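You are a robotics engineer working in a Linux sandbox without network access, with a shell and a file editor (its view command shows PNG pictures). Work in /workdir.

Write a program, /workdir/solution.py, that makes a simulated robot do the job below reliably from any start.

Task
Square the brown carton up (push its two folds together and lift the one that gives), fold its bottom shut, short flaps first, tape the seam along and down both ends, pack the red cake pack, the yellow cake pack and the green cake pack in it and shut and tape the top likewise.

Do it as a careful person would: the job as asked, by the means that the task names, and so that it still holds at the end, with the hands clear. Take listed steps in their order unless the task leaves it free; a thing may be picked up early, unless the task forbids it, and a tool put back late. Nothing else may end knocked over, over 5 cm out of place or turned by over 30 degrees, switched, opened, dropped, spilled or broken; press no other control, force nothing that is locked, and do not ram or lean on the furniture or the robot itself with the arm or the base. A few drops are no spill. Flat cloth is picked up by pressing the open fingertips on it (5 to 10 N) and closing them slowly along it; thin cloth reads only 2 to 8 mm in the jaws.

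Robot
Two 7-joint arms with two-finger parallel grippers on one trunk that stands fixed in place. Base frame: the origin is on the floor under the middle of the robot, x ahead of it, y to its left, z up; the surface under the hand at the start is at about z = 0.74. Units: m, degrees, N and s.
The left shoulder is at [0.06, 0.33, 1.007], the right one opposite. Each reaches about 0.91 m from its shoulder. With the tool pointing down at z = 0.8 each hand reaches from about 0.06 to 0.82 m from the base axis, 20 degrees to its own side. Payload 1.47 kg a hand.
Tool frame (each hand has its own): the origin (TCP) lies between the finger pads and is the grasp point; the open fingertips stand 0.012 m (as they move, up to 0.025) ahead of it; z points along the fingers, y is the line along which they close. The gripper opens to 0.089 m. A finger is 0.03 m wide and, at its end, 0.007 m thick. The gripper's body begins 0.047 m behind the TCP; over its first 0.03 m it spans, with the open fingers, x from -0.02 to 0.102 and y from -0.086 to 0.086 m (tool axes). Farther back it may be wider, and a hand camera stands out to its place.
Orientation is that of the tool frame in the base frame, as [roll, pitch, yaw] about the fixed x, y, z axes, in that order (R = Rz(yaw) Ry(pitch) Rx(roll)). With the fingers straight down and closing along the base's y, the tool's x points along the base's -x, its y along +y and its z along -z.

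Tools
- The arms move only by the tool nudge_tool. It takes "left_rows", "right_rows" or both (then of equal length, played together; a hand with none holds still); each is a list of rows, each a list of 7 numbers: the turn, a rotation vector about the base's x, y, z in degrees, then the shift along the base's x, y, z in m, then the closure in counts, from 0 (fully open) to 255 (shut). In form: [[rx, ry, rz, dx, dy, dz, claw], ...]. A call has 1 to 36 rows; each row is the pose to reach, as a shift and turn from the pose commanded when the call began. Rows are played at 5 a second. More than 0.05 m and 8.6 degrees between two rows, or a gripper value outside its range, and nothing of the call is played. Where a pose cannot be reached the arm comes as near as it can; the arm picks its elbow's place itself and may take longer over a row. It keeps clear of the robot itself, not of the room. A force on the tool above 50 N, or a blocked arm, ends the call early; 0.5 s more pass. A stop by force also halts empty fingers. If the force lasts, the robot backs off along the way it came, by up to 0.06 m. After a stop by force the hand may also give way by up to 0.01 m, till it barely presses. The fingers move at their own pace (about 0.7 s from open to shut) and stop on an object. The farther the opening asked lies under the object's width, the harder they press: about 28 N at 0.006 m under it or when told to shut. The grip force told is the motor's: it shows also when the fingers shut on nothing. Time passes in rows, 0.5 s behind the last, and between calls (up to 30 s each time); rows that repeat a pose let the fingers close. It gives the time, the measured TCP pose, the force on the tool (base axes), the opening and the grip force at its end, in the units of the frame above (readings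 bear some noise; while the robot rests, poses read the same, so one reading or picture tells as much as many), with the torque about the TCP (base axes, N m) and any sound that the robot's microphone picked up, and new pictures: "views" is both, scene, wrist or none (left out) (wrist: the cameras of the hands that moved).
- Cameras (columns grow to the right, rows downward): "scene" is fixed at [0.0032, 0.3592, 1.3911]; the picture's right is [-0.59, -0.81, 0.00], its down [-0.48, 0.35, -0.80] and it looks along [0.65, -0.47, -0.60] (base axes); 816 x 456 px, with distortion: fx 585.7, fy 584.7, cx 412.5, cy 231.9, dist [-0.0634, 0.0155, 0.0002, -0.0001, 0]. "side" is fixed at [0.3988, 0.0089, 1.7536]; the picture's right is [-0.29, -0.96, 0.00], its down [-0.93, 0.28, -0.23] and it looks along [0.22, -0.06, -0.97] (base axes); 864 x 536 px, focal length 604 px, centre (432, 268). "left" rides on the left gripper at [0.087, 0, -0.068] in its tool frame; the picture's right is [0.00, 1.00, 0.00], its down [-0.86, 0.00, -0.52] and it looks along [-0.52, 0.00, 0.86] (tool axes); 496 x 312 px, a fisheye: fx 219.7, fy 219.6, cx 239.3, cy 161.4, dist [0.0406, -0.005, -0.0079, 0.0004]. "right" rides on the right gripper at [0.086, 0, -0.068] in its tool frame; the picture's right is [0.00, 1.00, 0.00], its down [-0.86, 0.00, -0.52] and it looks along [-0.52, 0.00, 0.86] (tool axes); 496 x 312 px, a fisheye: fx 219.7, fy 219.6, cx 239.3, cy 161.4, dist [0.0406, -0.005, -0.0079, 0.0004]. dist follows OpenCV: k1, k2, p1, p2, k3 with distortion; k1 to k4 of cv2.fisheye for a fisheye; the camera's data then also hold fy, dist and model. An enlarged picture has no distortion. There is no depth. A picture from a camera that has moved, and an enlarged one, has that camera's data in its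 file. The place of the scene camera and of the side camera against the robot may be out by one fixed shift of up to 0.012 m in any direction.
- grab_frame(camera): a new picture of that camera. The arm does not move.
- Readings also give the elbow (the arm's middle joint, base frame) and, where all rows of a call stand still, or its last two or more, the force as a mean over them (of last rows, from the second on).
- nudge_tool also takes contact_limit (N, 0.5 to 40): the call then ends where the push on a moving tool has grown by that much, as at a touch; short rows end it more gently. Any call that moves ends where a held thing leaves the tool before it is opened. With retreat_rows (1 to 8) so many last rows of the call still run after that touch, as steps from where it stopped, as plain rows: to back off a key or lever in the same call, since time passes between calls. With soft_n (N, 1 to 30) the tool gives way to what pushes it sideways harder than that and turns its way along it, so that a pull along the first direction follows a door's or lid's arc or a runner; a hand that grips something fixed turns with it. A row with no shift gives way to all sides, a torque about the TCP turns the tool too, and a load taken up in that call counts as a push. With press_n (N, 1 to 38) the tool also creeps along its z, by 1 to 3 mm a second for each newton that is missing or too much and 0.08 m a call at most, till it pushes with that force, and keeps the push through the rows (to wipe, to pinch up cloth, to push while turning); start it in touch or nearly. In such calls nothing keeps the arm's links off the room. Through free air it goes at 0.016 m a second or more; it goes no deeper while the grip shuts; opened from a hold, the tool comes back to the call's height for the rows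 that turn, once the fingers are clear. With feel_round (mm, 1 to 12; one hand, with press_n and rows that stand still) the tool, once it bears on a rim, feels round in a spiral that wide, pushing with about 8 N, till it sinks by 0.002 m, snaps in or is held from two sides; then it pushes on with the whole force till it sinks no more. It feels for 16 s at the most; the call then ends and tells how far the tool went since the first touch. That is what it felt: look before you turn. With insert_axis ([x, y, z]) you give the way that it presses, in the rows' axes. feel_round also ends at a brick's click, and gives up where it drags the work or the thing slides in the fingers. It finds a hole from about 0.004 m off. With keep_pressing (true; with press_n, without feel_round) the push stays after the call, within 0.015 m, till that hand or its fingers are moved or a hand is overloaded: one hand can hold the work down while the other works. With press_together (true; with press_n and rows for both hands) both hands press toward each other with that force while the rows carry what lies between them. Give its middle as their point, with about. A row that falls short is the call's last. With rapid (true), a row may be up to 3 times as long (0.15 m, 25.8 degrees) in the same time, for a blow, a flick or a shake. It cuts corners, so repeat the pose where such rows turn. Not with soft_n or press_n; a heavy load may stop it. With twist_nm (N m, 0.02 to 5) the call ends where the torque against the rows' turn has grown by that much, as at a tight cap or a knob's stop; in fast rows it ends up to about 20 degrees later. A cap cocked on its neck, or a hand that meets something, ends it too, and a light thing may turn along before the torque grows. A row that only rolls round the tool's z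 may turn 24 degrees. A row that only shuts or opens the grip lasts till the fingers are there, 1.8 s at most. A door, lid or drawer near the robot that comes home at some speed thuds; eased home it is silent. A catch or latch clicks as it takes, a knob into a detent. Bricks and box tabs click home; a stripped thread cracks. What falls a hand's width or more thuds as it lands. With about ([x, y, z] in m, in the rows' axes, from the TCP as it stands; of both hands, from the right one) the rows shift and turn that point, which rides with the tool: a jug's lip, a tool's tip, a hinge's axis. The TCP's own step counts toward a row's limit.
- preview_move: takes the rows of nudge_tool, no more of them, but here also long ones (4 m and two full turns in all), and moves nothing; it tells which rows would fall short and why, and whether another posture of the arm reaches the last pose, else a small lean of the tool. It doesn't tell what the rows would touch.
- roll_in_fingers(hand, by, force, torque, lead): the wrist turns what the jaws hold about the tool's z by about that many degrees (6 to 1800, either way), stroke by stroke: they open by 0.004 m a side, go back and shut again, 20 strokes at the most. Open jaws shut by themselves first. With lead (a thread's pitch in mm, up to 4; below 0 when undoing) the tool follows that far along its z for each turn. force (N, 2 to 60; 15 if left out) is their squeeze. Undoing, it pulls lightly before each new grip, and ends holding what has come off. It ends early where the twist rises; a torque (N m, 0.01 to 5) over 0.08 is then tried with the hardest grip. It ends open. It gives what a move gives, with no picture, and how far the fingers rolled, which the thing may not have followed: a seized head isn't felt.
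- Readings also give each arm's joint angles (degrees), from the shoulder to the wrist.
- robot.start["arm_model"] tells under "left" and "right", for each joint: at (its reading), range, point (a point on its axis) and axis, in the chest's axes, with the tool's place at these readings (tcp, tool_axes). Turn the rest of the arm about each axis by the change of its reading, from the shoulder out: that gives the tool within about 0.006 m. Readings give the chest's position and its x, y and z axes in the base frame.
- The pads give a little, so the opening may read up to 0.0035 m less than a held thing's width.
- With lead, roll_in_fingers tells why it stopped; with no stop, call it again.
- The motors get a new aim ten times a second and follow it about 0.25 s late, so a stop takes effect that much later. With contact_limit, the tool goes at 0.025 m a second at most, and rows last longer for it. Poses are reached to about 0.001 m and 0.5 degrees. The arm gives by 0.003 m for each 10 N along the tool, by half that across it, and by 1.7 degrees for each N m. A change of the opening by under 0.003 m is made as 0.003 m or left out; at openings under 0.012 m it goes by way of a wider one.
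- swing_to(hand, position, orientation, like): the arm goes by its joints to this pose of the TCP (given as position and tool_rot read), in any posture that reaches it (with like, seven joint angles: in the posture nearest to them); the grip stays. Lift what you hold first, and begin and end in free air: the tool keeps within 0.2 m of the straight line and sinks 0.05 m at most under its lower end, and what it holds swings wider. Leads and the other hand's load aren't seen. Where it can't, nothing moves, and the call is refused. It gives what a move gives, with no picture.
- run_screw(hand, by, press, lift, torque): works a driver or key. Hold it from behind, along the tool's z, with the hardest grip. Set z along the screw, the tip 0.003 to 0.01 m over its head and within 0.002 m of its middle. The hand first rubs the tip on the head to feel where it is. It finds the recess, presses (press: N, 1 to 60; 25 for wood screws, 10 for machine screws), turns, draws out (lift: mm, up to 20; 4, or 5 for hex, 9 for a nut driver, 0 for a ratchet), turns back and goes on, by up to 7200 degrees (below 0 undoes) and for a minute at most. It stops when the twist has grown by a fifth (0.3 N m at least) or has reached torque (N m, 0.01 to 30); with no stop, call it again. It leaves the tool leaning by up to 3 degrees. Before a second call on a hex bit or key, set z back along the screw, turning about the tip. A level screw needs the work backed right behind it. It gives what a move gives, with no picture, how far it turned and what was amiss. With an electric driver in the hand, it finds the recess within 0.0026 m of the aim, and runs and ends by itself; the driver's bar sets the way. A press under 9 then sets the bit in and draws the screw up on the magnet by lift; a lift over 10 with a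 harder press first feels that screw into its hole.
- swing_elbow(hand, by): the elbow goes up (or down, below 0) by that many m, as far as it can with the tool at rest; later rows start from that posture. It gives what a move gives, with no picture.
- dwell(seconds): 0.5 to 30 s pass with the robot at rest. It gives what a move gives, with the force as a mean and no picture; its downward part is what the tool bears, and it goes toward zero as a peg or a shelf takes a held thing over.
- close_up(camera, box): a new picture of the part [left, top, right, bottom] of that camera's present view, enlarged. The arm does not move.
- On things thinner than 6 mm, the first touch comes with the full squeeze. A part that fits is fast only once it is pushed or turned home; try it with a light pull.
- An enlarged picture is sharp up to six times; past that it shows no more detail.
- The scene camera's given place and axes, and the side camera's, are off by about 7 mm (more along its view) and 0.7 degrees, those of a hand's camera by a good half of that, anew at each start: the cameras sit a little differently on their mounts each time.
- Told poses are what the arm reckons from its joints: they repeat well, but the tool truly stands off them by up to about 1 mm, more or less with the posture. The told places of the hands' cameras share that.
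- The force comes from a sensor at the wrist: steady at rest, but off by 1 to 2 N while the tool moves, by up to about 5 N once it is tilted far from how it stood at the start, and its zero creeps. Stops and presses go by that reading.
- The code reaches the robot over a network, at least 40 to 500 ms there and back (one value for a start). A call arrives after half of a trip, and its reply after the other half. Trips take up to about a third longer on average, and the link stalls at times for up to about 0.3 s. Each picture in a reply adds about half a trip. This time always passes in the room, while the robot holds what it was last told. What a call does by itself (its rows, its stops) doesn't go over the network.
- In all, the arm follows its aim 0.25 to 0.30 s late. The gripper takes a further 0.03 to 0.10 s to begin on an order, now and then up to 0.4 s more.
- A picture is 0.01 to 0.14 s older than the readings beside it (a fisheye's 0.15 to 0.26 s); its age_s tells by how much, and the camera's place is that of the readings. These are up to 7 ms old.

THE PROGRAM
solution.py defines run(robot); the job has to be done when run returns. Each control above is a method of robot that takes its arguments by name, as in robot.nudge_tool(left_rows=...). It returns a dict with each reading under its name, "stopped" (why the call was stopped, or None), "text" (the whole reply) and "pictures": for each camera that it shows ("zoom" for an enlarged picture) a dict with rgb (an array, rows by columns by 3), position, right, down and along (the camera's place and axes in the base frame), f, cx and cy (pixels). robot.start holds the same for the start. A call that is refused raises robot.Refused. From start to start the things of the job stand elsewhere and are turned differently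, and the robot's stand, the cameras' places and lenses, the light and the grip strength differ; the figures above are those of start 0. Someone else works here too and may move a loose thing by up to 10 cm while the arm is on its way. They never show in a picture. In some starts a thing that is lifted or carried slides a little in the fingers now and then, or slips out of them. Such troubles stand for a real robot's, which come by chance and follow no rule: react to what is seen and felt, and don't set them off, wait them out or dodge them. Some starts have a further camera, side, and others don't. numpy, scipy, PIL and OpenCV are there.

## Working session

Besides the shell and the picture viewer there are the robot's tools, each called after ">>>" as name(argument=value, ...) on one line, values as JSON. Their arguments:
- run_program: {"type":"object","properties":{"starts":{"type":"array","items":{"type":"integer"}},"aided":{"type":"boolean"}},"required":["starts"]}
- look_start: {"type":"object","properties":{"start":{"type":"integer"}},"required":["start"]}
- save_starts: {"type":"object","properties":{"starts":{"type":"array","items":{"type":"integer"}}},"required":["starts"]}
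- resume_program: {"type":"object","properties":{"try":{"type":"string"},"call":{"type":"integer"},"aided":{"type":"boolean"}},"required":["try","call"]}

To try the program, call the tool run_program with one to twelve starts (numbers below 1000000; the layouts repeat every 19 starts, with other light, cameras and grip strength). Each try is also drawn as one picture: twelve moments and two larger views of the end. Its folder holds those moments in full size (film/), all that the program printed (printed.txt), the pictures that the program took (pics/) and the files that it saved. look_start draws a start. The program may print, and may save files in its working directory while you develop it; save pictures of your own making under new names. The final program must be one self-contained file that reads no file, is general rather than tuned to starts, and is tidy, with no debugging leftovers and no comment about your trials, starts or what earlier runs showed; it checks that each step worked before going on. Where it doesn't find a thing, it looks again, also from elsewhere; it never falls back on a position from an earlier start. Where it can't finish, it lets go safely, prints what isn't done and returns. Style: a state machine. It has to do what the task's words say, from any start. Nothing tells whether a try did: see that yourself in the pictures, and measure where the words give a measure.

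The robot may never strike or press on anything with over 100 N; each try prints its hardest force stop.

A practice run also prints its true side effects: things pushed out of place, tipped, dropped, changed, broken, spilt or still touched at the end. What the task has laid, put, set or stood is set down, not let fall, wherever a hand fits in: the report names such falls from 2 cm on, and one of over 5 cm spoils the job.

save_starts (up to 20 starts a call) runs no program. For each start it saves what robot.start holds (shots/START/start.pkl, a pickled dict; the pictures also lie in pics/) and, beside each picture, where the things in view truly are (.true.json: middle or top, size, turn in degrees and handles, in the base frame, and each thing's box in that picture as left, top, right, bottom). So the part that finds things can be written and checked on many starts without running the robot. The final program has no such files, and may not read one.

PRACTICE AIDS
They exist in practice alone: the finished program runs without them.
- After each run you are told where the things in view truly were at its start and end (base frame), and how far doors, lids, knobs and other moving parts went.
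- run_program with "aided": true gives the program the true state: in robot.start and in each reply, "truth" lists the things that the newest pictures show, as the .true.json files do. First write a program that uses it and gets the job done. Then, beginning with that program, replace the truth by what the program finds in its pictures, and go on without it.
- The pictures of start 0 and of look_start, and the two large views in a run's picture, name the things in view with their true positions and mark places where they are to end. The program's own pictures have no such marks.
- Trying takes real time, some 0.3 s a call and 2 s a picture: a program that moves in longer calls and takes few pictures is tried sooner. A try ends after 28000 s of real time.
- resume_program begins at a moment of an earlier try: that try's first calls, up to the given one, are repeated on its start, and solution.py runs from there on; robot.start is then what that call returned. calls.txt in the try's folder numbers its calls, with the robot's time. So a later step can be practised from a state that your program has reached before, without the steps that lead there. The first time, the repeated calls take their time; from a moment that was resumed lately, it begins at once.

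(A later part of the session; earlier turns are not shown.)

>>> run_program(starts=[7,8,9,10,11,12,13,14,15,16,17,18], aided=true)

```text
start 7: the program ran to its end; ended at 996 s after 561 calls; force stops 0; side effects: none; picture: runs/050_start7/film.png
truly, at the start (base frame, m): brown carton middle [0.611, -0.088, 0.742], turned -104.0 degrees; red cake pack middle [0.493, 0.194, 0.759], turned -112.0 degrees; brown carton inside top [0.572, -0.078, 0.823], turned -104.0 degrees; yellow cake pack middle [0.662, 0.262, 0.759], turned 179.0 degrees; green cake pack middle [0.697, 0.181, 0.759], turned 174.0 degrees; brown carton back bottom flap middle [0.487, -0.221, 0.751], turned to 0.0 degrees (shut 90.0, open 0.0); brown carton right bottom flap middle [0.485, -0.247, 0.745], turned to -0.0 degrees (shut 90.0, open 0.0); brown carton front bottom flap middle [0.527, -0.066, 0.742], turned to 0.0 degrees (shut 90.0, open 0.0); brown carton left bottom flap middle [0.537, -0.043, 0.748], turned to 0.0 degrees (shut 90.0, open 0.0); brown carton back wall middle [0.571, -0.243, 0.751], turned to 178.0 degrees (shut 90.0, open 0.0); brown carton right wall middle [0.565, -0.267, 0.745], turned to 2.0 degrees (shut 90.0, open 0.0); brown carton left wall middle [0.617, -0.063, 0.748], turned to 2.0 degrees (shut 90.0, open 0.0); brown carton back top flap middle [0.655, -0.264, 0.751], turned to 0.0 degrees (shut 90.0, open 0.0); brown carton right top flap middle [0.645, -0.287, 0.745], turned to -0.0 degrees (shut 90.0, open 0.0); brown carton left top flap middle [0.697, -0.084, 0.748], turned to 0.0 degrees (shut 90.0, open 0.0); brown carton front top flap middle [0.694, -0.109, 0.742], turned to 0.0 degrees (shut 90.0, open 0.0)
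truly, at the end (base frame, m): brown carton middle [0.633, -0.093, 0.787], turned -70.0 degrees; red cake pack middle [0.585, -0.194, 0.766], turned -159.0 degrees; brown carton inside top [0.556, -0.12, 0.748], turned -70.0 degrees; yellow cake pack middle [0.662, 0.262, 0.759], turned 179.0 degrees; green cake pack middle [0.699, 0.18, 0.759], turned 174.0 degrees; brown carton right top flap middle [0.593, -0.223, 0.87], turned to 0.0 degrees (shut 90.0, open 0.0); brown carton back top flap middle [0.462, -0.159, 0.869], turned to -28.9 degrees (shut 90.0, open 0.0); brown carton front top flap middle [0.646, -0.088, 0.871], turned to -19.9 degrees (shut 90.0, open 0.0); brown carton left top flap middle [0.521, -0.022, 0.87], turned to -0.0 degrees (shut 90.0, open 0.0); brown carton right wall middle [0.592, -0.223, 0.787], turned to 88.3 degrees (shut 90.0, open 0.0); brown carton back wall middle [0.48, -0.152, 0.787], turned to 91.7 degrees (shut 90.0, open 0.0); brown carton right bottom flap middle [0.578, -0.185, 0.746], turned to 89.9 degrees (shut 90.0, open 0.0); brown carton left wall middle [0.521, -0.022, 0.787], turned to 88.3 degrees (shut 90.0, open 0.0); brown carton back bottom flap middle [0.519, -0.139, 0.742], turned to 90.2 degrees (shut 90.0, open 0.0); brown carton front bottom flap middle [0.595, -0.107, 0.742], turned to 90.2 degrees (shut 90.0, open 0.0); brown carton left bottom flap middle [0.536, -0.06, 0.746], turned to 89.9 degrees (shut 90.0, open 0.0)
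truly, parts that move: brown carton back bottom flap turns from 90 (shut) to 0 (open) degrees: 0 at the start, 0 to 90.3 on the way, 90.2 at the end; brown carton right bottom flap turns from 90 (shut) to 0 (open) degrees: -0 at the start, -0 to 121.6 on the way, 89.9 at the end; brown carton front bottom flap turns from 90 (shut) to 0 (open) degrees: 0 at the start, 0 to 90.3 on the way, 90.2 at the end; brown carton left bottom flap turns from 90 (shut) to 0 (open) degrees: 0 at the start, 0 to 119.1 on the way, 89.9 at the end; brown carton back wall turns from 90 (shut) to 0 (open) degrees: 178 at the start, 45 to 178 on the way, 91.7 at the end; brown carton right wall turns from 90 (shut) to 0 (open) degrees: 2 at the start, 2 to 135 on the way, 88.3 at the end; brown carton left wall turns from 90 (shut) to 0 (open) degrees: 2 at the start, 2 to 135 on the way, 88.3 at the end; brown carton back top flap turns from 90 (shut) to 0 (open) degrees: 0 at the start, -55.2 to 3.5 on the way, -28.9 at the end

start 8: the program ran to its end; ended at 314 s after 175 calls; force stops 0; side effects: none; picture: runs/050_start8/film.png
truly, at the start (base frame, m): brown carton middle [0.46, -0.169, 0.742], turned -76.0 degrees; red cake pack middle [0.443, 0.039, 0.759], turned -107.0 degrees; brown carton inside top [0.422, -0.178, 0.823], turned -76.0 degrees; yellow cake pack middle [0.556, 0.036, 0.759], turned -109.0 degrees; green cake pack middle [0.781, 0.057, 0.759], turned -73.0 degrees; brown carton left bottom flap middle [0.374, -0.164, 0.748], turned to 0.0 degrees (shut 90.0, open 0.0); brown carton left wall middle [0.454, -0.144, 0.748], turned to 2.0 degrees (shut 90.0, open 0.0); brown carton front bottom flap middle [0.376, -0.189,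 0.742], turned to 0.0 degrees (shut 90.0, open 0.0); brown carton left top flap middle [0.534, -0.125, 0.748], turned to 0.0 degrees (shut 90.0, open 0.0); brown carton back bottom flap middle [0.414, -0.344, 0.751], turned to 0.0 degrees (shut 90.0, open 0.0); brown carton back wall middle [0.497, -0.324, 0.751], turned to 178.0 degrees (shut 90.0, open 0.0); brown carton front top flap middle [0.544, -0.149, 0.742], turned to 0.0 degrees (shut 90.0, open 0.0); brown carton right bottom flap middle [0.423, -0.368, 0.745], turned to -0.0 degrees (shut 90.0, open 0.0); brown carton right wall middle [0.503, -0.349, 0.745], turned to 2.0 degrees (shut 90.0, open 0.0); brown carton back top flap middle [0.581, -0.304, 0.751], turned to 0.0 degrees (shut 90.0, open 0.0)
truly, at the end (base frame, m): brown carton middle [0.492, -0.144, 0.742], turned -82.0 degrees; red cake pack middle [0.453, 0.132, 0.759], turned -106.0 degrees; brown carton inside top [0.453, -0.15, 0.823], turned -82.0 degrees; yellow cake pack middle [0.64, 0.091, 0.759], turned -109.0 degrees; green cake pack middle [0.781, 0.057, 0.759], turned -73.0 degrees; brown carton back bottom flap middle [0.408, -0.167, 0.905], turned to 0.1 degrees (shut 90.0, open 0.0); brown carton back wall middle [0.494, -0.155, 0.905], turned to 93.8 degrees (shut 90.0, open 0.0); brown carton back top flap middle [0.579, -0.142, 0.905], turned to 0.5 degrees (shut 90.0, open 0.0); brown carton left bottom flap middle [0.396, -0.055, 0.824], turned to 0.0 degrees (shut 90.0, open 0.0); brown carton right wall middle [0.508, -0.255, 0.823], turned to 86.2 degrees (shut 90.0, open 0.0); brown carton right bottom flap middle [0.426, -0.267, 0.823], turned to -0.0 degrees (shut 90.0, open 0.0); brown carton right top flap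 middle [0.59, -0.244, 0.823], turned to -0.1 degrees (shut 90.0, open 0.0); brown carton left wall middle [0.478, -0.044, 0.824], turned to 86.2 degrees (shut 90.0, open 0.0); brown carton left top flap middle [0.56, -0.032, 0.824], turned to 0.0 degrees (shut 90.0, open 0.0); brown carton front bottom flap middle [0.407, -0.157, 0.742], turned to 0.1 degrees (shut 90.0, open 0.0); brown carton front top flap middle [0.578, -0.132, 0.742], turned to 0.0 degrees (shut 90.0, open 0.0)
truly, parts that move: brown carton left bottom flap turns from 90 (shut) to 0 (open) degrees: 0 at the start, 0 to 0 on the way, 0 at the end; brown carton left wall turns from 90 (shut) to 0 (open) degrees: 2 at the start, 2 to 133.8 on the way, 86.2 at the end; brown carton front bottom flap turns from 90 (shut) to 0 (open) degrees: 0 at the start, 0 to 0.1 on the way, 0.1 at the end; brown carton left top flap turns from 90 (shut) to 0 (open) degrees: 0 at the start, 0 to 0 on the way, 0 at the end; brown carton back bottom flap turns from 90 (shut) to 0 (open) degrees: 0 at the start, 0 to 0.1 on the way, 0.1 at the end; brown carton back wall turns from 90 (shut) to 0 (open) degrees: 178 at the start, 46.2 to 178 on the way, 93.8 at the end; brown carton front top flap turns from 90 (shut) to 0 (open) degrees: 0 at the start, 0 to 0.1 on the way, 0 at the end; brown carton right bottom flap turns from 90 (shut) to 0 (open) degrees: -0 at the start, -0 to -0 on the way, -0 at the end

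start 9: the program ran to its end; ended at 1312 s after 828 calls; force stops 0; side effects: none; picture: runs/050_start9/film.png
truly, at the start (base frame, m): red cake pack middle [0.452, 0.172, 0.759], turned -117.0 degrees; brown carton inside top [0.651, -0.047, 0.823], turned -88.0 degrees; yellow cake pack middle [0.597, 0.147, 0.759], turned 83.0 degrees; green cake pack middle [0.678, 0.295, 0.759], turned 162.0 degrees; brown carton back bottom flap middle [0.61, -0.209, 0.751], turned to 0.0 degrees (shut 90.0, open 0.0); brown carton left bottom flap middle [0.607, -0.024, 0.748], turned to 0.0 degrees (shut 90.0, open 0.0); brown carton front bottom flap middle [0.604, -0.049, 0.742], turned to 0.0 degrees (shut 90.0, open 0.0); brown carton right bottom flap middle [0.615, -0.234, 0.745], turned to -0.0 degrees (shut 90.0, open 0.0)
truly, at the end (base frame, m): brown carton middle [0.559, -0.095, 0.787], turned -72.0 degrees; red cake pack middle [0.511, -0.194, 0.766], turned -160.0 degrees; yellow cake pack middle [0.461, -0.05, 0.766], turned 20.0 degrees; green cake pack middle [0.482, -0.124, 0.766], turned -162.0 degrees; brown carton left top flap middle [0.464, -0.059, 0.829], turned to 90.0 degrees (shut 90.0, open 0.0); brown carton right top flap middle [0.502, -0.186, 0.829], turned to 90.0 degrees (shut 90.0, open 0.0); brown carton left wall middle [0.45, -0.021, 0.787], turned to 87.6 degrees (shut 90.0, open 0.0); brown carton back top flap middle [0.445, -0.139, 0.833], turned to 90.3 degrees (shut 90.0, open 0.0); brown carton front top flap middle [0.521, -0.107, 0.833], turned to 90.3 degrees (shut 90.0, open 0.0); brown carton right wall middle [0.516, -0.225, 0.787], turned to 87.6 degrees (shut 90.0, open 0.0); brown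 carton back wall middle [0.406, -0.151, 0.787], turned to 92.4 degrees (shut 90.0, open 0.0); brown carton left bottom flap middle [0.464, -0.059, 0.745], turned to 89.7 degrees (shut 90.0, open 0.0); brown carton front bottom flap middle [0.521, -0.107, 0.742], turned to 90.0 degrees (shut 90.0, open 0.0); brown carton back bottom flap middle [0.445, -0.139, 0.742], turned to 90.0 degrees (shut 90.0, open 0.0); blue tape gun middle [0.674, -0.502, 0.769], turned -17.0 degrees
truly, parts that move: brown carton back bottom flap turns from 90 (shut) to 0 (open) degrees: 0 at the start, -14.9 to 90.3 on the way, 90 at the end; brown carton left bottom flap turns from 90 (shut) to 0 (open) degrees: 0 at the start, 0 to 124 on the way, 89.7 at the end; brown carton front bottom flap turns from 90 (shut) to 0 (open) degrees: 0 at the start, 0 to 90.3 on the way, 90 at the end; brown carton right bottom flap turns from 90 (shut) to 0 (open) degrees: -0 at the start, -0 to 121.7 on the way, 89.7 at the end; brown carton back wall turns from 90 (shut) to 0 (open) degrees: 178 at the start, 45 to 178 on the way, 92.4 at the end; brown carton right wall turns from 90 (shut) to 0 (open) degrees: 2 at the start, 2 to 135 on the way, 87.6 at the end; brown carton left wall turns from 90 (shut) to 0 (open) degrees: 2 at the start, 2 to 135 on the way, 87.6 at the end; brown carton back top flap turns from 90 (shut) to 0 (open) degrees: 0 at the start, -40.8 to 90.3 on the way, 90.3 at the end

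start 10: the program ran to its end; ended at 920 s after 577 calls; force stops 0; side effects: none; picture: runs/050_start10/film.png
truly, at the start (base frame, m): brown carton middle [0.495, -0.132, 0.742], turned -22.0 degrees; red cake pack middle [0.407, 0.19, 0.759], turned 179.0 degrees; brown carton inside top [0.48, -0.169, 0.823], turned -22.0 degrees; yellow cake pack middle [0.399, 0.062, 0.759], turned -86.0 degrees; green cake pack middle [0.648, 0.099, 0.759], turned 130.0 degrees; brown carton left bottom flap middle [0.441, -0.199, 0.748], turned to 0.0 degrees (shut 90.0, open 0.0); brown carton front bottom flap middle [0.463, -0.212, 0.742], turned to 0.0 degrees (shut 90.0, open 0.0); brown carton left wall middle [0.472, -0.123, 0.748], turned to 2.0 degrees (shut 90.0, open 0.0); brown carton back bottom flap middle [0.611, -0.273, 0.751], turned to 0.0 degrees (shut 90.0, open 0.0); brown carton left top flap middle [0.503, -0.047, 0.748], turned to 0.0 degrees (shut 90.0, open 0.0); brown carton back wall middle [0.643, -0.193, 0.751], turned to 178.0 degrees (shut 90.0, open 0.0); brown carton front top flap middle [0.528, -0.052, 0.742], turned to 0.0 degrees (shut 90.0, open 0.0); brown carton back top flap middle [0.676, -0.113, 0.751], turned to 0.0 degrees (shut 90.0, open 0.0); blue tape gun middle [0.59, -0.49, 0.769], turned 10.0 degrees
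truly, at the end (base frame, m): brown carton middle [0.375, -0.118, 0.866], turned -70.0 degrees; red cake pack middle [0.407, 0.202, 0.759], turned -178.0 degrees; brown carton inside top [0.452, -0.089, 0.906], turned -70.0 degrees; yellow cake pack middle [0.391, 0.106, 0.759], turned -88.0 degrees; green cake pack middle [0.648, 0.099, 0.759], turned 130.0 degrees; brown carton left bottom flap middle [0.429, -0.03, 0.908], turned to 90.0 degrees (shut 90.0, open 0.0); brown carton front bottom flap middle [0.414, -0.104, 0.912], turned to 90.3 degrees (shut 90.0, open 0.0); brown carton back bottom flap middle [0.492, -0.079, 0.912], turned to 90.3 degrees (shut 90.0, open 0.0); brown carton left wall middle [0.416, 0.009, 0.866], turned to 88.4 degrees (shut 90.0, open 0.0); brown carton right bottom flap middle [0.477, -0.153, 0.908], turned to 90.0 degrees (shut 90.0, open 0.0); brown carton back wall middle [0.53, -0.065, 0.866], turned to 91.6 degrees (shut 90.0, open 0.0); brown carton right wall middle [0.49, -0.192, 0.866], turned to 88.4 degrees (shut 90.0, open 0.0); brown carton left top flap middle [0.416, 0.008, 0.784], turned to 1.2 degrees (shut 90.0, open 0.0); brown carton front top flap middle [0.376, -0.118, 0.78], turned to 0.3 degrees (shut 90.0, open 0.0); brown carton back top flap middle [0.53, -0.065, 0.78], turned to 0.7 degrees (shut 90.0, open 0.0); blue tape gun middle [0.599, -0.482, 0.769], turned 11.0 degrees
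truly, parts that move: brown carton left bottom flap turns from 90 (shut) to 0 (open) degrees: 0 at the start, 0 to 120.9 on the way, 90 at the end; brown carton front bottom flap turns from 90 (shut) to 0 (open) degrees: 0 at the start, 0 to 90.3 on the way, 90.3 at the end; brown carton left wall turns from 90 (shut) to 0 (open) degrees: 2 at the start, 2 to 135 on the way, 88.4 at the end; brown carton back bottom flap turns from 90 (shut) to 0 (open) degrees: 0 at the start, 0 to 90.3 on the way, 90.3 at the end; brown carton left top flap turns from 90 (shut) to 0 (open) degrees: 0 at the start, 0 to 2.5 on the way, 1.2 at the end; brown carton back wall turns from 90 (shut) to 0 (open) degrees: 178 at the start, 45 to 178 on the way, 91.6 at the end; brown carton front top flap turns from 90 (shut) to 0 (open) degrees: 0 at the start, -2.8 to 4 on the way, 0.3 at the end; brown carton back top flap turns from 90 (shut) to 0 (open) degrees: 0 at the start, 0 to 3.9 on the way, 0.7 at the end

start 11: the program ran to its end; ended at 1862 s after 1136 calls; force stops 0; side effects: none; picture: runs/050_start11/film.png
truly, at the start (base frame, m): brown carton middle [0.516, -0.253, 0.742], turned -75.0 degrees; red cake pack middle [0.475, 0.22, 0.759], turned -20.0 degrees; brown carton inside top [0.478, -0.263, 0.823], turned -75.0 degrees; yellow cake pack middle [0.634, -0.013, 0.759], turned -73.0 degrees; green cake pack middle [0.425, -0.033, 0.759], turned -165.0 degrees; brown carton left bottom flap middle [0.43, -0.249, 0.748], turned to 0.0 degrees (shut 90.0, open 0.0); brown carton front bottom flap middle [0.433, -0.274, 0.742], turned to 0.0 degrees (shut 90.0, open 0.0); brown carton left wall middle [0.51, -0.228, 0.748], turned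 to 2.0 degrees (shut 90.0, open 0.0); brown carton left top flap middle [0.59, -0.208, 0.748], turned to 0.0 degrees (shut 90.0, open 0.0); brown carton back bottom flap middle [0.473, -0.429, 0.751], turned to 0.0 degrees (shut 90.0, open 0.0); brown carton front top flap middle [0.6, -0.231, 0.742], turned to 0.0 degrees (shut 90.0, open 0.0); brown carton back wall middle [0.556, -0.407, 0.751], turned to 178.0 degrees (shut 90.0, open 0.0); brown carton back top flap middle [0.64, -0.386, 0.751], turned to 0.0 degrees (shut 90.0, open 0.0)
truly, at the end (base frame, m): brown carton middle [0.525, -0.06, 0.787], turned -76.0 degrees; red cake pack middle [0.462, -0.158, 0.766], turned 16.0 degrees; brown carton inside top [0.446, -0.079, 0.748], turned -76.0 degrees; yellow cake pack middle [0.436, -0.006, 0.766], turned 16.0 degrees; green cake pack middle [0.449, -0.082, 0.766], turned -166.0 degrees; brown carton left top flap middle [0.432, -0.018, 0.83], turned to 88.8 degrees (shut 90.0, open 0.0); brown carton front top flap middle [0.494, -0.067, 0.858], turned to 53.0 degrees (shut 90.0, open 0.0); brown carton back top flap middle [0.397, -0.098, 0.861], turned to 46.2 degrees (shut 90.0, open 0.0); brown carton left wall middle [0.421, 0.021, 0.787], turned to 87.7 degrees (shut 90.0, open 0.0); brown carton right top flap middle [0.461, -0.147, 0.83], turned to 88.7 degrees (shut 90.0, open 0.0); brown carton back wall middle [0.368, -0.105, 0.787], turned to 92.3 degrees (shut 90.0, open 0.0); brown carton left bottom flap middle [0.432, -0.018, 0.745], turned to 89.7 degrees (shut 90.0, open 0.0); blue tape gun middle [0.627, -0.605, 0.769], turned 17.0 degrees; brown carton front bottom flap middle [0.486, -0.069, 0.742], turned to 90.0 degrees (shut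 90.0, open 0.0); brown carton back bottom flap middle [0.408, -0.095, 0.742], turned to 90.0 degrees (shut 90.0, open 0.0); brown carton right wall middle [0.472, -0.186, 0.787], turned to 87.7 degrees (shut 90.0, open 0.0)
truly, parts that move: brown carton left bottom flap turns from 90 (shut) to 0 (open) degrees: 0 at the start, -0.2 to 116.9 on the way, 89.7 at the end; brown carton front bottom flap turns from 90 (shut) to 0 (open) degrees: 0 at the start, -0.8 to 90.3 on the way, 90 at the end; brown carton left wall turns from 90 (shut) to 0 (open) degrees: 2 at the start, 2 to 135 on the way, 87.7 at the end; brown carton left top flap turns from 90 (shut) to 0 (open) degrees: 0 at the start, -1 to 112.8 on the way, 88.8 at the end; brown carton back bottom flap turns from 90 (shut) to 0 (open) degrees: 0 at the start, -0.6 to 90.3 on the way, 90 at the end; brown carton front top flap turns from 90 (shut) to 0 (open) degrees: 0 at the start, -59.2 to 90.3 on the way, 53 at the end; brown carton back wall turns from 90 (shut) to 0 (open) degrees: 178 at the start, 45 to 178 on the way, 92.3 at the end; brown carton back top flap turns from 90 (shut) to 0 (open) degrees: 0 at the start, -57.2 to 90.3 on the way, 46.2 at the end

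start 12: the program ran to its end; ended at 1339 s after 783 calls; force stops 0; side effects: none; picture: runs/050_start12/film.png
truly, at the start (base frame, m): brown carton middle [0.52, -0.17, 0.742], turned -90.0 degrees; red cake pack middle [0.412, 0.166, 0.759], turned 98.0 degrees; brown carton inside top [0.48, -0.17, 0.823], turned -90.0 degrees; yellow cake pack middle [0.525, 0.075, 0.759], turned -93.0 degrees; green cake pack middle [0.682, 0.142, 0.759], turned -30.0 degrees; brown carton front bottom flap middle [0.434, -0.17, 0.742], turned to 0.0 degrees (shut 90.0, open 0.0); brown carton left bottom flap middle [0.438, -0.145, 0.748], turned to 0.0 degrees (shut 90.0, open 0.0); brown carton back bottom flap middle [0.434, -0.33, 0.751], turned to 0.0 degrees (shut 90.0, open 0.0); brown carton right bottom flap middle [0.437, -0.355, 0.745], turned to -0.0 degrees (shut 90.0, open 0.0); brown carton left wall middle [0.52, -0.145, 0.748], turned to 2.0 degrees (shut 90.0, open 0.0); brown carton back wall middle [0.52, -0.33, 0.751], turned to 178.0 degrees (shut 90.0, open 0.0); brown carton right wall middle [0.52, -0.355, 0.745], turned to 2.0 degrees (shut 90.0, open 0.0); brown carton left top flap middle [0.602, -0.145, 0.748], turned to 0.0 degrees (shut 90.0, open 0.0); brown carton front top flap middle [0.606, -0.17, 0.742], turned to 0.0 degrees (shut 90.0, open 0.0); brown carton back top flap middle [0.606, -0.33, 0.751], turned to 0.0 degrees (shut 90.0, open 0.0); brown carton right top flap middle [0.602, -0.355, 0.745], turned to -0.0 degrees (shut 90.0, open 0.0)
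truly, at the end (base frame, m): brown carton middle [0.54, -0.098, 0.787], turned -73.0 degrees; red cake pack middle [0.486, -0.197, 0.766], turned -161.0 degrees; brown carton inside top [0.461, -0.122, 0.748], turned -73.0 degrees; yellow cake pack middle [0.441, -0.05, 0.766], turned -161.0 degrees; green cake pack middle [0.463, -0.125, 0.766], turned 17.0 degrees; brown carton left top flap middle [0.444, -0.061, 0.829], turned to 90.0 degrees (shut 90.0, open 0.0); brown carton right top flap middle [0.48, -0.188, 0.829], turned to 90.0 degrees (shut 90.0, open 0.0); brown carton left wall middle [0.431, -0.022, 0.787], turned to 88.4 degrees (shut 90.0, open 0.0); brown carton front top flap middle [0.501, -0.11, 0.833], turned to 90.3 degrees (shut 90.0, open 0.0); brown carton back top flap middle [0.423, -0.138, 0.833], turned to 90.3 degrees (shut 90.0, open 0.0); brown carton right wall middle [0.493, -0.226, 0.787], turned to 88.4 degrees (shut 90.0, open 0.0); brown carton left bottom flap middle [0.444, -0.061, 0.745], turned to 89.7 degrees (shut 90.0, open 0.0); brown carton back wall middle [0.384, -0.15, 0.787], turned to 91.6 degrees (shut 90.0, open 0.0); brown carton front bottom flap middle [0.501, -0.11, 0.742], turned to 90.0 degrees (shut 90.0, open 0.0); brown carton back bottom flap middle [0.423, -0.138, 0.742], turned to 90.0 degrees (shut 90.0, open 0.0); leaflet middle [0.869, -0.25, 0.873], turned -90.0 degrees
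truly, parts that move: brown carton front bottom flap turns from 90 (shut) to 0 (open) degrees: 0 at the start, 0 to 90.3 on the way, 90 at the end; brown carton left bottom flap turns from 90 (shut) to 0 (open) degrees: 0 at the start, 0 to 122.6 on the way, 89.7 at the end; brown carton back bottom flap turns from 90 (shut) to 0 (open) degrees: 0 at the start, 0 to 90.3 on the way, 90 at the end; brown carton right bottom flap turns from 90 (shut) to 0 (open) degrees: -0 at the start, -0 to 121.7 on the way, 89.7 at the end; brown carton left wall turns from 90 (shut) to 0 (open) degrees: 2 at the start, 2 to 135 on the way, 88.4 at the end; brown carton back wall turns from 90 (shut) to 0 (open) degrees: 178 at the start, 45 to 178 on the way, 91.6 at the end; brown carton right wall turns from 90 (shut) to 0 (open) degrees: 2 at the start, 2 to 135 on the way, 88.4 at the end; brown carton left top flap turns from 90 (shut) to 0 (open) degrees: 0 at the start, 0 to 114 on the way, 90 at the end

start 13: the program ran to its end; ended at 1406 s after 881 calls; force stops 1, the hardest at 104 N; side effects: none; picture: runs/050_start13/film.png
truly, at the start (base frame, m): brown carton middle [0.678, -0.198, 0.742], turned -76.0 degrees; red cake pack middle [0.493, 0.042, 0.759], turned 147.0 degrees; brown carton inside top [0.639, -0.207, 0.823], turned -76.0 degrees; yellow cake pack middle [0.661, 0.105, 0.759], turned -113.0 degrees; green cake pack middle [0.806, 0.07, 0.759], turned 41.0 degrees; brown carton back bottom flap middle [0.632, -0.374, 0.751], turned to 0.0 degrees (shut 90.0, open 0.0); brown carton front bottom flap middle [0.594, -0.218, 0.742], turned to 0.0 degrees (shut 90.0, open 0.0); brown carton left bottom flap middle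 [0.592, -0.193, 0.748], turned to 0.0 degrees (shut 90.0, open 0.0); brown carton back wall middle [0.715, -0.353, 0.751], turned to 178.0 degrees (shut 90.0, open 0.0); brown carton left wall middle [0.672, -0.173, 0.748], turned to 2.0 degrees (shut 90.0, open 0.0); brown carton back top flap middle [0.799, -0.333, 0.751], turned to 0.0 degrees (shut 90.0, open 0.0); brown carton left top flap middle [0.752, -0.154, 0.748], turned to 0.0 degrees (shut 90.0, open 0.0); brown carton front top flap middle [0.761, -0.177, 0.742], turned to 0.0 degrees (shut 90.0, open 0.0); blue tape gun middle [0.673, -0.569, 0.769], turned 1.0 degrees
truly, at the end (base frame, m): brown carton middle [0.621, -0.099, 0.787], turned -73.0 degrees; red cake pack middle [0.576, -0.195, 0.766], turned -162.0 degrees; brown carton inside top [0.543, -0.122, 0.748], turned -73.0 degrees; yellow cake pack middle [0.521, -0.051, 0.766], turned -161.0 degrees; green cake pack middle [0.542, -0.124, 0.766], turned 17.0 degrees; brown carton right top flap middle [0.561, -0.188, 0.829], turned to 90.0 degrees (shut 90.0, open 0.0); brown carton left top flap middle [0.525, -0.061, 0.829], turned to 90.0 degrees (shut 90.0, open 0.0); brown carton right wall middle [0.574, -0.227, 0.787], turned to 88.1 degrees (shut 90.0, open 0.0); brown carton left wall middle [0.513, -0.022, 0.787], turned to 88.1 degrees (shut 90.0, open 0.0); brown carton front top flap middle [0.582, -0.11, 0.833], turned to 90.3 degrees (shut 90.0, open 0.0); brown carton back top flap middle [0.505, -0.139, 0.833], turned to 90.3 degrees (shut 90.0, open 0.0); brown carton left bottom flap middle [0.525, -0.061, 0.745], turned to 89.7 degrees (shut 90.0, open 0.0); brown carton back wall middle [0.466, -0.15, 0.787], turned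 to 91.9 degrees (shut 90.0, open 0.0); brown carton front bottom flap middle [0.582, -0.11, 0.742], turned to 90.0 degrees (shut 90.0, open 0.0); brown carton back bottom flap middle [0.505, -0.139, 0.742], turned to 90.0 degrees (shut 90.0, open 0.0); blue tape gun middle [0.671, -0.57, 0.769], turned 1.0 degrees
truly, parts that move: brown carton back bottom flap turns from 90 (shut) to 0 (open) degrees: 0 at the start, 0 to 90.3 on the way, 90 at the end; brown carton front bottom flap turns from 90 (shut) to 0 (open) degrees: 0 at the start, 0 to 90.3 on the way, 90 at the end; brown carton left bottom flap turns from 90 (shut) to 0 (open) degrees: 0 at the start, 0 to 121.5 on the way, 89.7 at the end; brown carton back wall turns from 90 (shut) to 0 (open) degrees: 178 at the start, 45 to 178 on the way, 91.9 at the end; brown carton left wall turns from 90 (shut) to 0 (open) degrees: 2 at the start, 2 to 135 on the way, 88.1 at the end; brown carton back top flap turns from 90 (shut) to 0 (open) degrees: 0 at the start, -54.1 to 90.3 on the way, 90.3 at the end; brown carton left top flap turns from 90 (shut) to 0 (open) degrees: 0 at the start, 0 to 113.9 on the way, 90 at the end; brown carton front top flap turns from 90 (shut) to 0 (open) degrees: 0 at the start, -39.7 to 90.3 on the way, 90.3 at the end

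start 14: the program ran to its end; ended at 1557 s after 766 calls; force stops 0; side effects: none; picture: runs/050_start14/film.png
truly, at the start (base frame, m): brown carton middle [0.646, -0.049, 0.742], turned -98.0 degrees; red cake pack middle [0.542, 0.239, 0.759], turned -134.0 degrees; brown carton inside top [0.606, -0.043, 0.823], turned -98.0 degrees; yellow cake pack middle [0.683, 0.209, 0.759], turned -100.0 degrees; green cake pack middle [0.882, 0.217, 0.759], turned -105.0 degrees; brown carton back bottom flap middle [0.538, -0.195, 0.751], turned to 0.0 degrees (shut 90.0, open 0.0); brown carton front bottom flap middle [0.56, -0.037, 0.742], turned to 0.0 degrees (shut 90.0, open 0.0); brown carton left bottom flap middle [0.567, -0.013, 0.748], turned to 0.0 degrees (shut 90.0, open 0.0); brown carton back wall middle [0.623, -0.207, 0.751], turned to 178.0 degrees (shut 90.0, open 0.0); brown carton left wall middle [0.649, -0.024, 0.748], turned to 2.0 degrees (shut 90.0, open 0.0); brown carton back top flap middle [0.708, -0.219, 0.751], turned to 0.0 degrees (shut 90.0, open 0.0); brown carton front top flap middle [0.731, -0.061, 0.742], turned to 0.0 degrees (shut 90.0, open 0.0); brown carton left top flap middle [0.731, -0.036, 0.748], turned to 0.0 degrees (shut 90.0, open 0.0)
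truly, at the end (base frame, m): brown carton middle [0.697, -0.088, 0.787], turned -76.0 degrees; red cake pack middle [0.633, -0.186, 0.766], turned -164.0 degrees; brown carton inside top [0.618, -0.107, 0.748], turned -76.0 degrees; yellow cake pack middle [0.599, -0.036, 0.766], turned -164.0 degrees; green cake pack middle [0.616, -0.111, 0.766], turned -166.0 degrees; brown carton back top flap middle [0.571, -0.125, 0.858], turned to 52.9 degrees (shut 90.0, open 0.0); brown carton left top flap middle [0.604, -0.046, 0.83], turned to 88.4 degrees (shut 90.0, open 0.0); blue tape gun middle [0.676, -0.456, 0.769], turned 20.0 degrees; brown carton front top flap middle [0.675, -0.093, 0.867], turned to 34.2 degrees (shut 90.0, open 0.0); brown carton back wall middle [0.54, -0.133, 0.787], turned to 92.4 degrees (shut 90.0, open 0.0); brown carton left wall middle [0.593, -0.006, 0.787], turned to 87.6 degrees (shut 90.0, open 0.0); brown carton right top flap middle [0.632, -0.175, 0.83], turned to 88.8 degrees (shut 90.0, open 0.0); brown carton left bottom flap middle [0.604, -0.046, 0.745], turned to 89.7 degrees (shut 90.0, open 0.0); brown carton back bottom flap middle [0.579, -0.123, 0.742], turned to 90.0 degrees (shut 90.0, open 0.0); brown carton right wall middle [0.643, -0.214, 0.787], turned to 87.6 degrees (shut 90.0, open 0.0); brown carton front bottom flap middle [0.657, -0.097, 0.742], turned to 90.0 degrees (shut 90.0, open 0.0)
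truly, parts that move: brown carton back bottom flap turns from 90 (shut) to 0 (open) degrees: 0 at the start, -13 to 90.3 on the way, 90 at the end; brown carton front bottom flap turns from 90 (shut) to 0 (open) degrees: 0 at the start, 0 to 90.3 on the way, 90 at the end; brown carton left bottom flap turns from 90 (shut) to 0 (open) degrees: 0 at the start, 0 to 121.6 on the way, 89.7 at the end; brown carton back wall turns from 90 (shut) to 0 (open) degrees: 178 at the start, 45 to 178 on the way, 92.4 at the end; brown carton left wall turns from 90 (shut) to 0 (open) degrees: 2 at the start, 2 to 135 on the way, 87.6 at the end; brown carton back top flap turns from 90 (shut) to 0 (open) degrees: 0 at the start, -55.7 to 90.3 on the way, 52.9 at the end; brown carton front top flap turns from 90 (shut) to 0 (open) degrees: 0 at the start, -40.1 to 75.7 on the way, 34.2 at the end; brown carton left top flap turns from 90 (shut) to 0 (open) degrees: 0 at the start, 0 to 114.5 on the way, 88.4 at the end

start 15: the program ran to its end; ended at 1799 s after 1077 calls; force stops 1, the hardest at 72 N; side effects: none; picture: runs/050_start15/film.png
truly, at the start (base frame, m): brown carton middle [0.52, -0.198, 0.742], turned -94.0 degrees; red cake pack middle [0.495, -0.014, 0.759], turned -176.0 degrees; brown carton inside top [0.481, -0.195, 0.823], turned -94.0 degrees; yellow cake pack middle [0.548, 0.11, 0.759], turned 83.0 degrees; green cake pack middle [0.773, 0.119, 0.759], turned -114.0 degrees; brown carton left bottom flap middle [0.44, -0.167, 0.748], turned to 0.0 degrees (shut 90.0, open 0.0); brown carton front bottom flap middle [0.434, -0.192, 0.742], turned to 0.0 degrees (shut 90.0, open 0.0); brown carton back bottom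 flap middle [0.422, -0.351, 0.751], turned to 0.0 degrees (shut 90.0, open 0.0); brown carton left wall middle [0.522, -0.173, 0.748], turned to 2.0 degrees (shut 90.0, open 0.0); brown carton right bottom flap middle [0.424, -0.377, 0.745], turned to -0.0 degrees (shut 90.0, open 0.0); brown carton back wall middle [0.508, -0.358, 0.751], turned to 178.0 degrees (shut 90.0, open 0.0); brown carton right wall middle [0.506, -0.383, 0.745], turned to 2.0 degrees (shut 90.0, open 0.0); brown carton left top flap middle [0.604, -0.179, 0.748], turned to 0.0 degrees (shut 90.0, open 0.0); brown carton front top flap middle [0.606, -0.205, 0.742], turned to 0.0 degrees (shut 90.0, open 0.0); brown carton back top flap middle [0.594, -0.364, 0.751], turned to 0.0 degrees (shut 90.0, open 0.0); brown carton right top flap middle [0.589, -0.389, 0.745], turned to -0.0 degrees (shut 90.0, open 0.0)
truly, at the end (base frame, m): brown carton middle [0.559, -0.095, 0.787], turned -73.0 degrees; red cake pack middle [0.502, -0.195, 0.766], turned -161.0 degrees; brown carton inside top [0.481, -0.119, 0.748], turned -73.0 degrees; yellow cake pack middle [0.46, -0.048, 0.766], turned 19.0 degrees; green cake pack middle [0.482, -0.121, 0.766], turned -163.0 degrees; brown carton left top flap middle [0.463, -0.058, 0.829], turned to 90.0 degrees (shut 90.0, open 0.0); brown carton right top flap middle [0.5, -0.185, 0.829], turned to 90.0 degrees (shut 90.0, open 0.0); brown carton back top flap middle [0.443, -0.136, 0.833], turned to 90.3 degrees (shut 90.0, open 0.0); brown carton front top flap middle [0.52, -0.107, 0.833], turned to 90.3 degrees (shut 90.0, open 0.0); brown carton left wall middle [0.45, -0.019, 0.787], turned to 88.2 degrees (shut 90.0, open 0.0); brown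 carton right wall middle [0.512, -0.224, 0.787], turned to 88.2 degrees (shut 90.0, open 0.0); brown carton back wall middle [0.404, -0.147, 0.787], turned to 91.8 degrees (shut 90.0, open 0.0); brown carton left bottom flap middle [0.463, -0.058, 0.745], turned to 89.7 degrees (shut 90.0, open 0.0); brown carton back bottom flap middle [0.443, -0.136, 0.742], turned to 90.0 degrees (shut 90.0, open 0.0); brown carton front bottom flap middle [0.52, -0.107, 0.742], turned to 90.0 degrees (shut 90.0, open 0.0)
truly, parts that move: brown carton left bottom flap turns from 90 (shut) to 0 (open) degrees: 0 at the start, 0 to 123.1 on the way, 89.7 at the end; brown carton front bottom flap turns from 90 (shut) to 0 (open) degrees: 0 at the start, 0 to 90.3 on the way, 90 at the end; brown carton back bottom flap turns from 90 (shut) to 0 (open) degrees: 0 at the start, 0 to 90.3 on the way, 90 at the end; brown carton left wall turns from 90 (shut) to 0 (open) degrees: 2 at the start, 2 to 135 on the way, 88.2 at the end; brown carton right bottom flap turns from 90 (shut) to 0 (open) degrees: -0 at the start, -0 to 122.2 on the way, 89.7 at the end; brown carton back wall turns from 90 (shut) to 0 (open) degrees: 178 at the start, 45 to 178 on the way, 91.8 at the end; brown carton right wall turns from 90 (shut) to 0 (open) degrees: 2 at the start, 2 to 135 on the way, 88.2 at the end; brown carton left top flap turns from 90 (shut) to 0 (open) degrees: 0 at the start, 0 to 114.9 on the way, 90 at the end

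start 16: the program ran to its end; ended at 1634 s after 879 calls; force stops 0; side effects: none; picture: runs/050_start16/film.png
truly, at the start (base frame, m): brown carton middle [0.618, -0.069, 0.742], turned -78.0 degrees; red cake pack middle [0.495, 0.146, 0.759], turned 55.0 degrees; brown carton inside top [0.579, -0.077, 0.823], turned -78.0 degrees; yellow cake pack middle [0.64, 0.224, 0.759], turned -105.0 degrees; green cake pack middle [0.778, 0.148, 0.759], turned 38.0 degrees; brown carton left bottom flap middle [0.532, -0.062, 0.748], turned to 0.0 degrees (shut 90.0, open 0.0); brown carton front bottom flap middle [0.534, -0.087, 0.742], turned to 0.0 degrees (shut 90.0, open 0.0); brown carton back bottom flap middle [0.567, -0.243, 0.751], turned to 0.0 degrees (shut 90.0, open 0.0); brown carton left wall middle [0.613, -0.044, 0.748], turned to 2.0 degrees (shut 90.0, open 0.0); brown carton left top flap middle [0.693, -0.027, 0.748], turned to 0.0 degrees (shut 90.0, open 0.0); brown carton back wall middle [0.652, -0.225, 0.751], turned to 178.0 degrees (shut 90.0, open 0.0)
truly, at the end (base frame, m): brown carton middle [0.549, -0.095, 0.787], turned -73.0 degrees; red cake pack middle [0.494, -0.194, 0.766], turned -162.0 degrees; brown carton inside top [0.47, -0.119, 0.748], turned -73.0 degrees; yellow cake pack middle [0.447, -0.047, 0.766], turned -162.0 degrees; green cake pack middle [0.47, -0.12, 0.766], turned 17.0 degrees; brown carton left top flap middle [0.453, -0.057, 0.829], turned to 90.0 degrees (shut 90.0, open 0.0); brown carton right top flap middle [0.489, -0.184, 0.829], turned to 90.0 degrees (shut 90.0, open 0.0); brown carton left wall middle [0.44, -0.018, 0.787], turned to 88.6 degrees (shut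 90.0, open 0.0); brown carton back top flap middle [0.432, -0.134, 0.833], turned to 90.2 degrees (shut 90.0, open 0.0); brown carton front top flap middle [0.51, -0.107, 0.833], turned to 90.3 degrees (shut 90.0, open 0.0); brown carton right wall middle [0.501, -0.223, 0.787], turned to 88.6 degrees (shut 90.0, open 0.0); brown carton back wall middle [0.393, -0.145, 0.787], turned to 91.4 degrees (shut 90.0, open 0.0); brown carton left bottom flap middle [0.453, -0.057, 0.745], turned to 89.7 degrees (shut 90.0, open 0.0); brown carton front bottom flap middle [0.51, -0.107, 0.742], turned to 90.0 degrees (shut 90.0, open 0.0); brown carton back bottom flap middle [0.432, -0.134, 0.742], turned to 90.0 degrees (shut 90.0, open 0.0); blue tape gun middle [0.569, -0.484, 0.769], turned -13.0 degrees
truly, parts that move: brown carton left bottom flap turns from 90 (shut) to 0 (open) degrees: 0 at the start, 0 to 123.5 on the way, 89.7 at the end; brown carton front bottom flap turns from 90 (shut) to 0 (open) degrees: 0 at the start, 0 to 90.3 on the way, 90 at the end; brown carton back bottom flap turns from 90 (shut) to 0 (open) degrees: 0 at the start, -16.3 to 90.3 on the way, 90 at the end; brown carton left wall turns from 90 (shut) to 0 (open) degrees: 2 at the start, 2 to 135 on the way, 88.6 at the end; brown carton left top flap turns from 90 (shut) to 0 (open) degrees: 0 at the start, 0 to 114.5 on the way, 90 at the end; brown carton back wall turns from 90 (shut) to 0 (open) degrees: 178 at the start, 45 to 178 on the way, 91.4 at the end; brown carton front top flap turns from 90 (shut) to 0 (open) degrees: 0 at the start, -62.6 to 90.3 on the way, 90.3 at the end; brown carton back top flap turns from 90 (shut) to 0 (open) degrees: 0 at the start, -40.7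 to 90.3 on the way, 90.2 at the end

start 17: the program ran to its end; ended at 499 s after 303 calls; force stops 0; side effects: none; picture: runs/050_start17/film.png
truly, at the start (base frame, m): brown carton middle [0.381, -0.052, 0.742], turned -71.0 degrees; red cake pack middle [0.34, 0.148, 0.759], turned -81.0 degrees; brown carton inside top [0.344, -0.065, 0.823], turned -71.0 degrees; yellow cake pack middle [0.519, 0.142, 0.759], turned 78.0 degrees; green cake pack middle [0.642, 0.214, 0.759], turned -120.0 degrees; brown carton back wall middle [0.434, -0.203, 0.751], turned to 178.0 degrees (shut 90.0, open 0.0); brown carton back bottom flap middle [0.352, -0.231, 0.751], turned to 0.0 degrees (shut 90.0, open 0.0); brown carton left wall middle [0.373, -0.028, 0.748], turned to 2.0 degrees (shut 90.0, open 0.0); brown carton left bottom flap middle [0.295, -0.055, 0.748], turned to 0.0 degrees (shut 90.0, open 0.0); brown carton front bottom flap middle [0.3, -0.08, 0.742], turned to 0.0 degrees (shut 90.0, open 0.0); brown carton right wall middle [0.442, -0.227, 0.745], turned to 2.0 degrees (shut 90.0, open 0.0); brown carton right bottom flap middle [0.364, -0.254, 0.745], turned to -0.0 degrees (shut 90.0, open 0.0); brown carton back top flap middle [0.515, -0.175, 0.751], turned to 0.0 degrees (shut 90.0, open 0.0); brown carton left top flap middle [0.451, -0.001, 0.748], turned to 0.0 degrees (shut 90.0, open 0.0); brown carton front top flap middle [0.463, -0.024, 0.742], turned to 0.0 degrees (shut 90.0, open 0.0); brown carton right top flap middle [0.52, -0.2, 0.745], turned to -0.0 degrees (shut 90.0, open 0.0)
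truly, at the end (base frame, m): brown carton middle [0.361, -0.143, 0.866], turned -72.0 degrees; red cake pack middle [0.34, 0.148, 0.759], turned -81.0 degrees; yellow cake pack middle [0.519, 0.142, 0.759], turned 78.0 degrees; green cake pack middle [0.642, 0.214, 0.759], turned -120.0 degrees; brown carton back bottom flap middle [0.491, -0.102, 0.943], turned to 41.3 degrees (shut 90.0, open 0.0); brown carton front bottom flap middle [0.391, -0.132, 0.937], turned to 52.7 degrees (shut 90.0, open 0.0); brown carton left bottom flap middle [0.417, -0.055, 0.91], turned to 88.0 degrees (shut 90.0, open 0.0); brown carton right bottom flap middle [0.46, -0.181, 0.91], turned to 87.2 degrees (shut 90.0, open 0.0); brown carton left wall middle [0.405, -0.016, 0.866], turned to 89.1 degrees (shut 90.0, open 0.0); brown carton back wall middle [0.517, -0.093, 0.866], turned to 90.9 degrees (shut 90.0, open 0.0); brown carton right wall middle [0.472, -0.219, 0.866], turned to 89.1 degrees (shut 90.0, open 0.0); blue tape gun middle [0.603, -0.479, 0.789], turned 111.0 degrees; brown carton left top flap middle [0.405, -0.016, 0.784], turned to 0.0 degrees (shut 90.0, open 0.0); brown carton front top flap middle [0.362, -0.142, 0.78], turned to 1.5 degrees (shut 90.0, open 0.0); brown carton back top flap middle [0.517, -0.093, 0.78], turned to 0.3 degrees (shut 90.0, open 0.0); brown carton right top flap middle [0.472, -0.218, 0.784], turned to 1.5 degrees (shut 90.0, open 0.0)
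truly, parts that move: brown carton back wall turns from 90 (shut) to 0 (open) degrees: 178 at the start, 45 to 178 on the way, 90.9 at the end; brown carton back bottom flap turns from 90 (shut) to 0 (open) degrees: 0 at the start, -0.6 to 72.6 on the way, 41.3 at the end; brown carton left wall turns from 90 (shut) to 0 (open) degrees: 2 at the start, 2 to 135 on the way, 89.1 at the end; brown carton left bottom flap turns from 90 (shut) to 0 (open) degrees: 0 at the start, 0 to 121.2 on the way, 88 at the end; brown carton front bottom flap turns from 90 (shut) to 0 (open) degrees: 0 at the start, 0 to 90.3 on the way, 52.7 at the end; brown carton right wall turns from 90 (shut) to 0 (open) degrees: 2 at the start, 2 to 135 on the way, 89.1 at the end; brown carton right bottom flap turns from 90 (shut) to 0 (open) degrees: -0 at the start, -0 to 123 on the way, 87.2 at the end; brown carton back top flap turns from 90 (shut) to 0 (open) degrees: 0 at the start, -0.4 to 1 on the way, 0.3 at the end

start 18: the program ran to its end; ended at 958 s after 521 calls; force stops 0; side effects: none; picture: runs/050_start18/film.png
truly, at the start (base frame, m): brown carton middle [0.613, -0.194, 0.742], turned -73.0 degrees; red cake pack middle [0.548, 0.057, 0.759], turned 66.0 degrees; brown carton inside top [0.575, -0.206, 0.823], turned -73.0 degrees; yellow cake pack middle [0.725, 0.021, 0.759], turned 19.0 degrees; green cake pack middle [0.701, 0.201, 0.759], turned -115.0 degrees; brown carton front bottom flap middle [0.53, -0.22, 0.742], turned to 0.0 degrees (shut 90.0, open 0.0); brown carton left bottom flap middle [0.527, -0.195, 0.748], turned to 0.0 degrees (shut 90.0, open 0.0); brown carton back bottom flap middle [0.578, -0.372, 0.751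], turned to 0.0 degrees (shut 90.0, open 0.0); brown carton left wall middle [0.605, -0.17, 0.748], turned to 2.0 degrees (shut 90.0, open 0.0); brown carton back wall middle [0.66, -0.347, 0.751], turned to 178.0 degrees (shut 90.0, open 0.0); brown carton left top flap middle [0.684, -0.146, 0.748], turned to 0.0 degrees (shut 90.0, open 0.0); brown carton front top flap middle [0.695, -0.168, 0.742], turned to 0.0 degrees (shut 90.0, open 0.0); brown carton back top flap middle [0.743, -0.321, 0.751], turned to 0.0 degrees (shut 90.0, open 0.0); blue tape gun middle [0.677, -0.544, 0.769], turned 1.0 degrees
truly, at the end (base frame, m): brown carton middle [0.512, -0.147, 0.866], turned -74.0 degrees; red cake pack middle [0.548, 0.15, 0.759], turned 65.0 degrees; brown carton inside top [0.591, -0.125, 0.906], turned -74.0 degrees; yellow cake pack middle [0.774, 0.041, 0.759], turned 19.0 degrees; green cake pack middle [0.701, 0.201, 0.759], turned -115.0 degrees; brown carton front bottom flap middle [0.54, -0.139, 0.941], turned to 45.4 degrees (shut 90.0, open 0.0); brown carton left bottom flap middle [0.573, -0.058, 0.909], turned to 88.8 degrees (shut 90.0, open 0.0); brown carton back bottom flap middle [0.637, -0.106, 0.937], turned to 53.1 degrees (shut 90.0, open 0.0); brown carton left wall middle [0.561, -0.019, 0.866], turned to 91.9 degrees (shut 90.0, open 0.0); brown carton right bottom flap middle [0.606, -0.186, 0.909], turned to 88.6 degrees (shut 90.0, open 0.0); blue tape gun middle [0.68, -0.538, 0.769], turned 1.0 degrees; brown carton back wall middle [0.668, -0.097, 0.866], turned to 88.1 degrees (shut 90.0, open 0.0); brown carton left top flap middle [0.561, -0.019, 0.784], turned to 0.1 degrees (shut 90.0, open 0.0); brown carton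 right wall middle [0.619, -0.225, 0.866], turned to 91.9 degrees (shut 90.0, open 0.0); brown carton front top flap middle [0.512, -0.147, 0.78], turned to 0.0 degrees (shut 90.0, open 0.0); brown carton back top flap middle [0.667, -0.098, 0.78], turned to 1.5 degrees (shut 90.0, open 0.0)
truly, parts that move: brown carton front bottom flap turns from 90 (shut) to 0 (open) degrees: 0 at the start, 0 to 90.3 on the way, 45.4 at the end; brown carton left bottom flap turns from 90 (shut) to 0 (open) degrees: 0 at the start, 0 to 122.3 on the way, 88.8 at the end; brown carton back bottom flap turns from 90 (shut) to 0 (open) degrees: 0 at the start, -16.4 to 90.3 on the way, 53.1 at the end; brown carton left wall turns from 90 (shut) to 0 (open) degrees: 2 at the start, 2 to 135 on the way, 91.9 at the end; brown carton back wall turns from 90 (shut) to 0 (open) degrees: 178 at the start, 45 to 178 on the way, 88.1 at the end; brown carton left top flap turns from 90 (shut) to 0 (open) degrees: 0 at the start, 0 to 0.1 on the way, 0.1 at the end; brown carton front top flap turns from 90 (shut) to 0 (open) degrees: 0 at the start, -1.6 to 1.2 on the way, 0 at the end; brown carton back top flap turns from 90 (shut) to 0 (open) degrees: 0 at the start, 0 to 5.5 on the way, 1.5 at the end
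```

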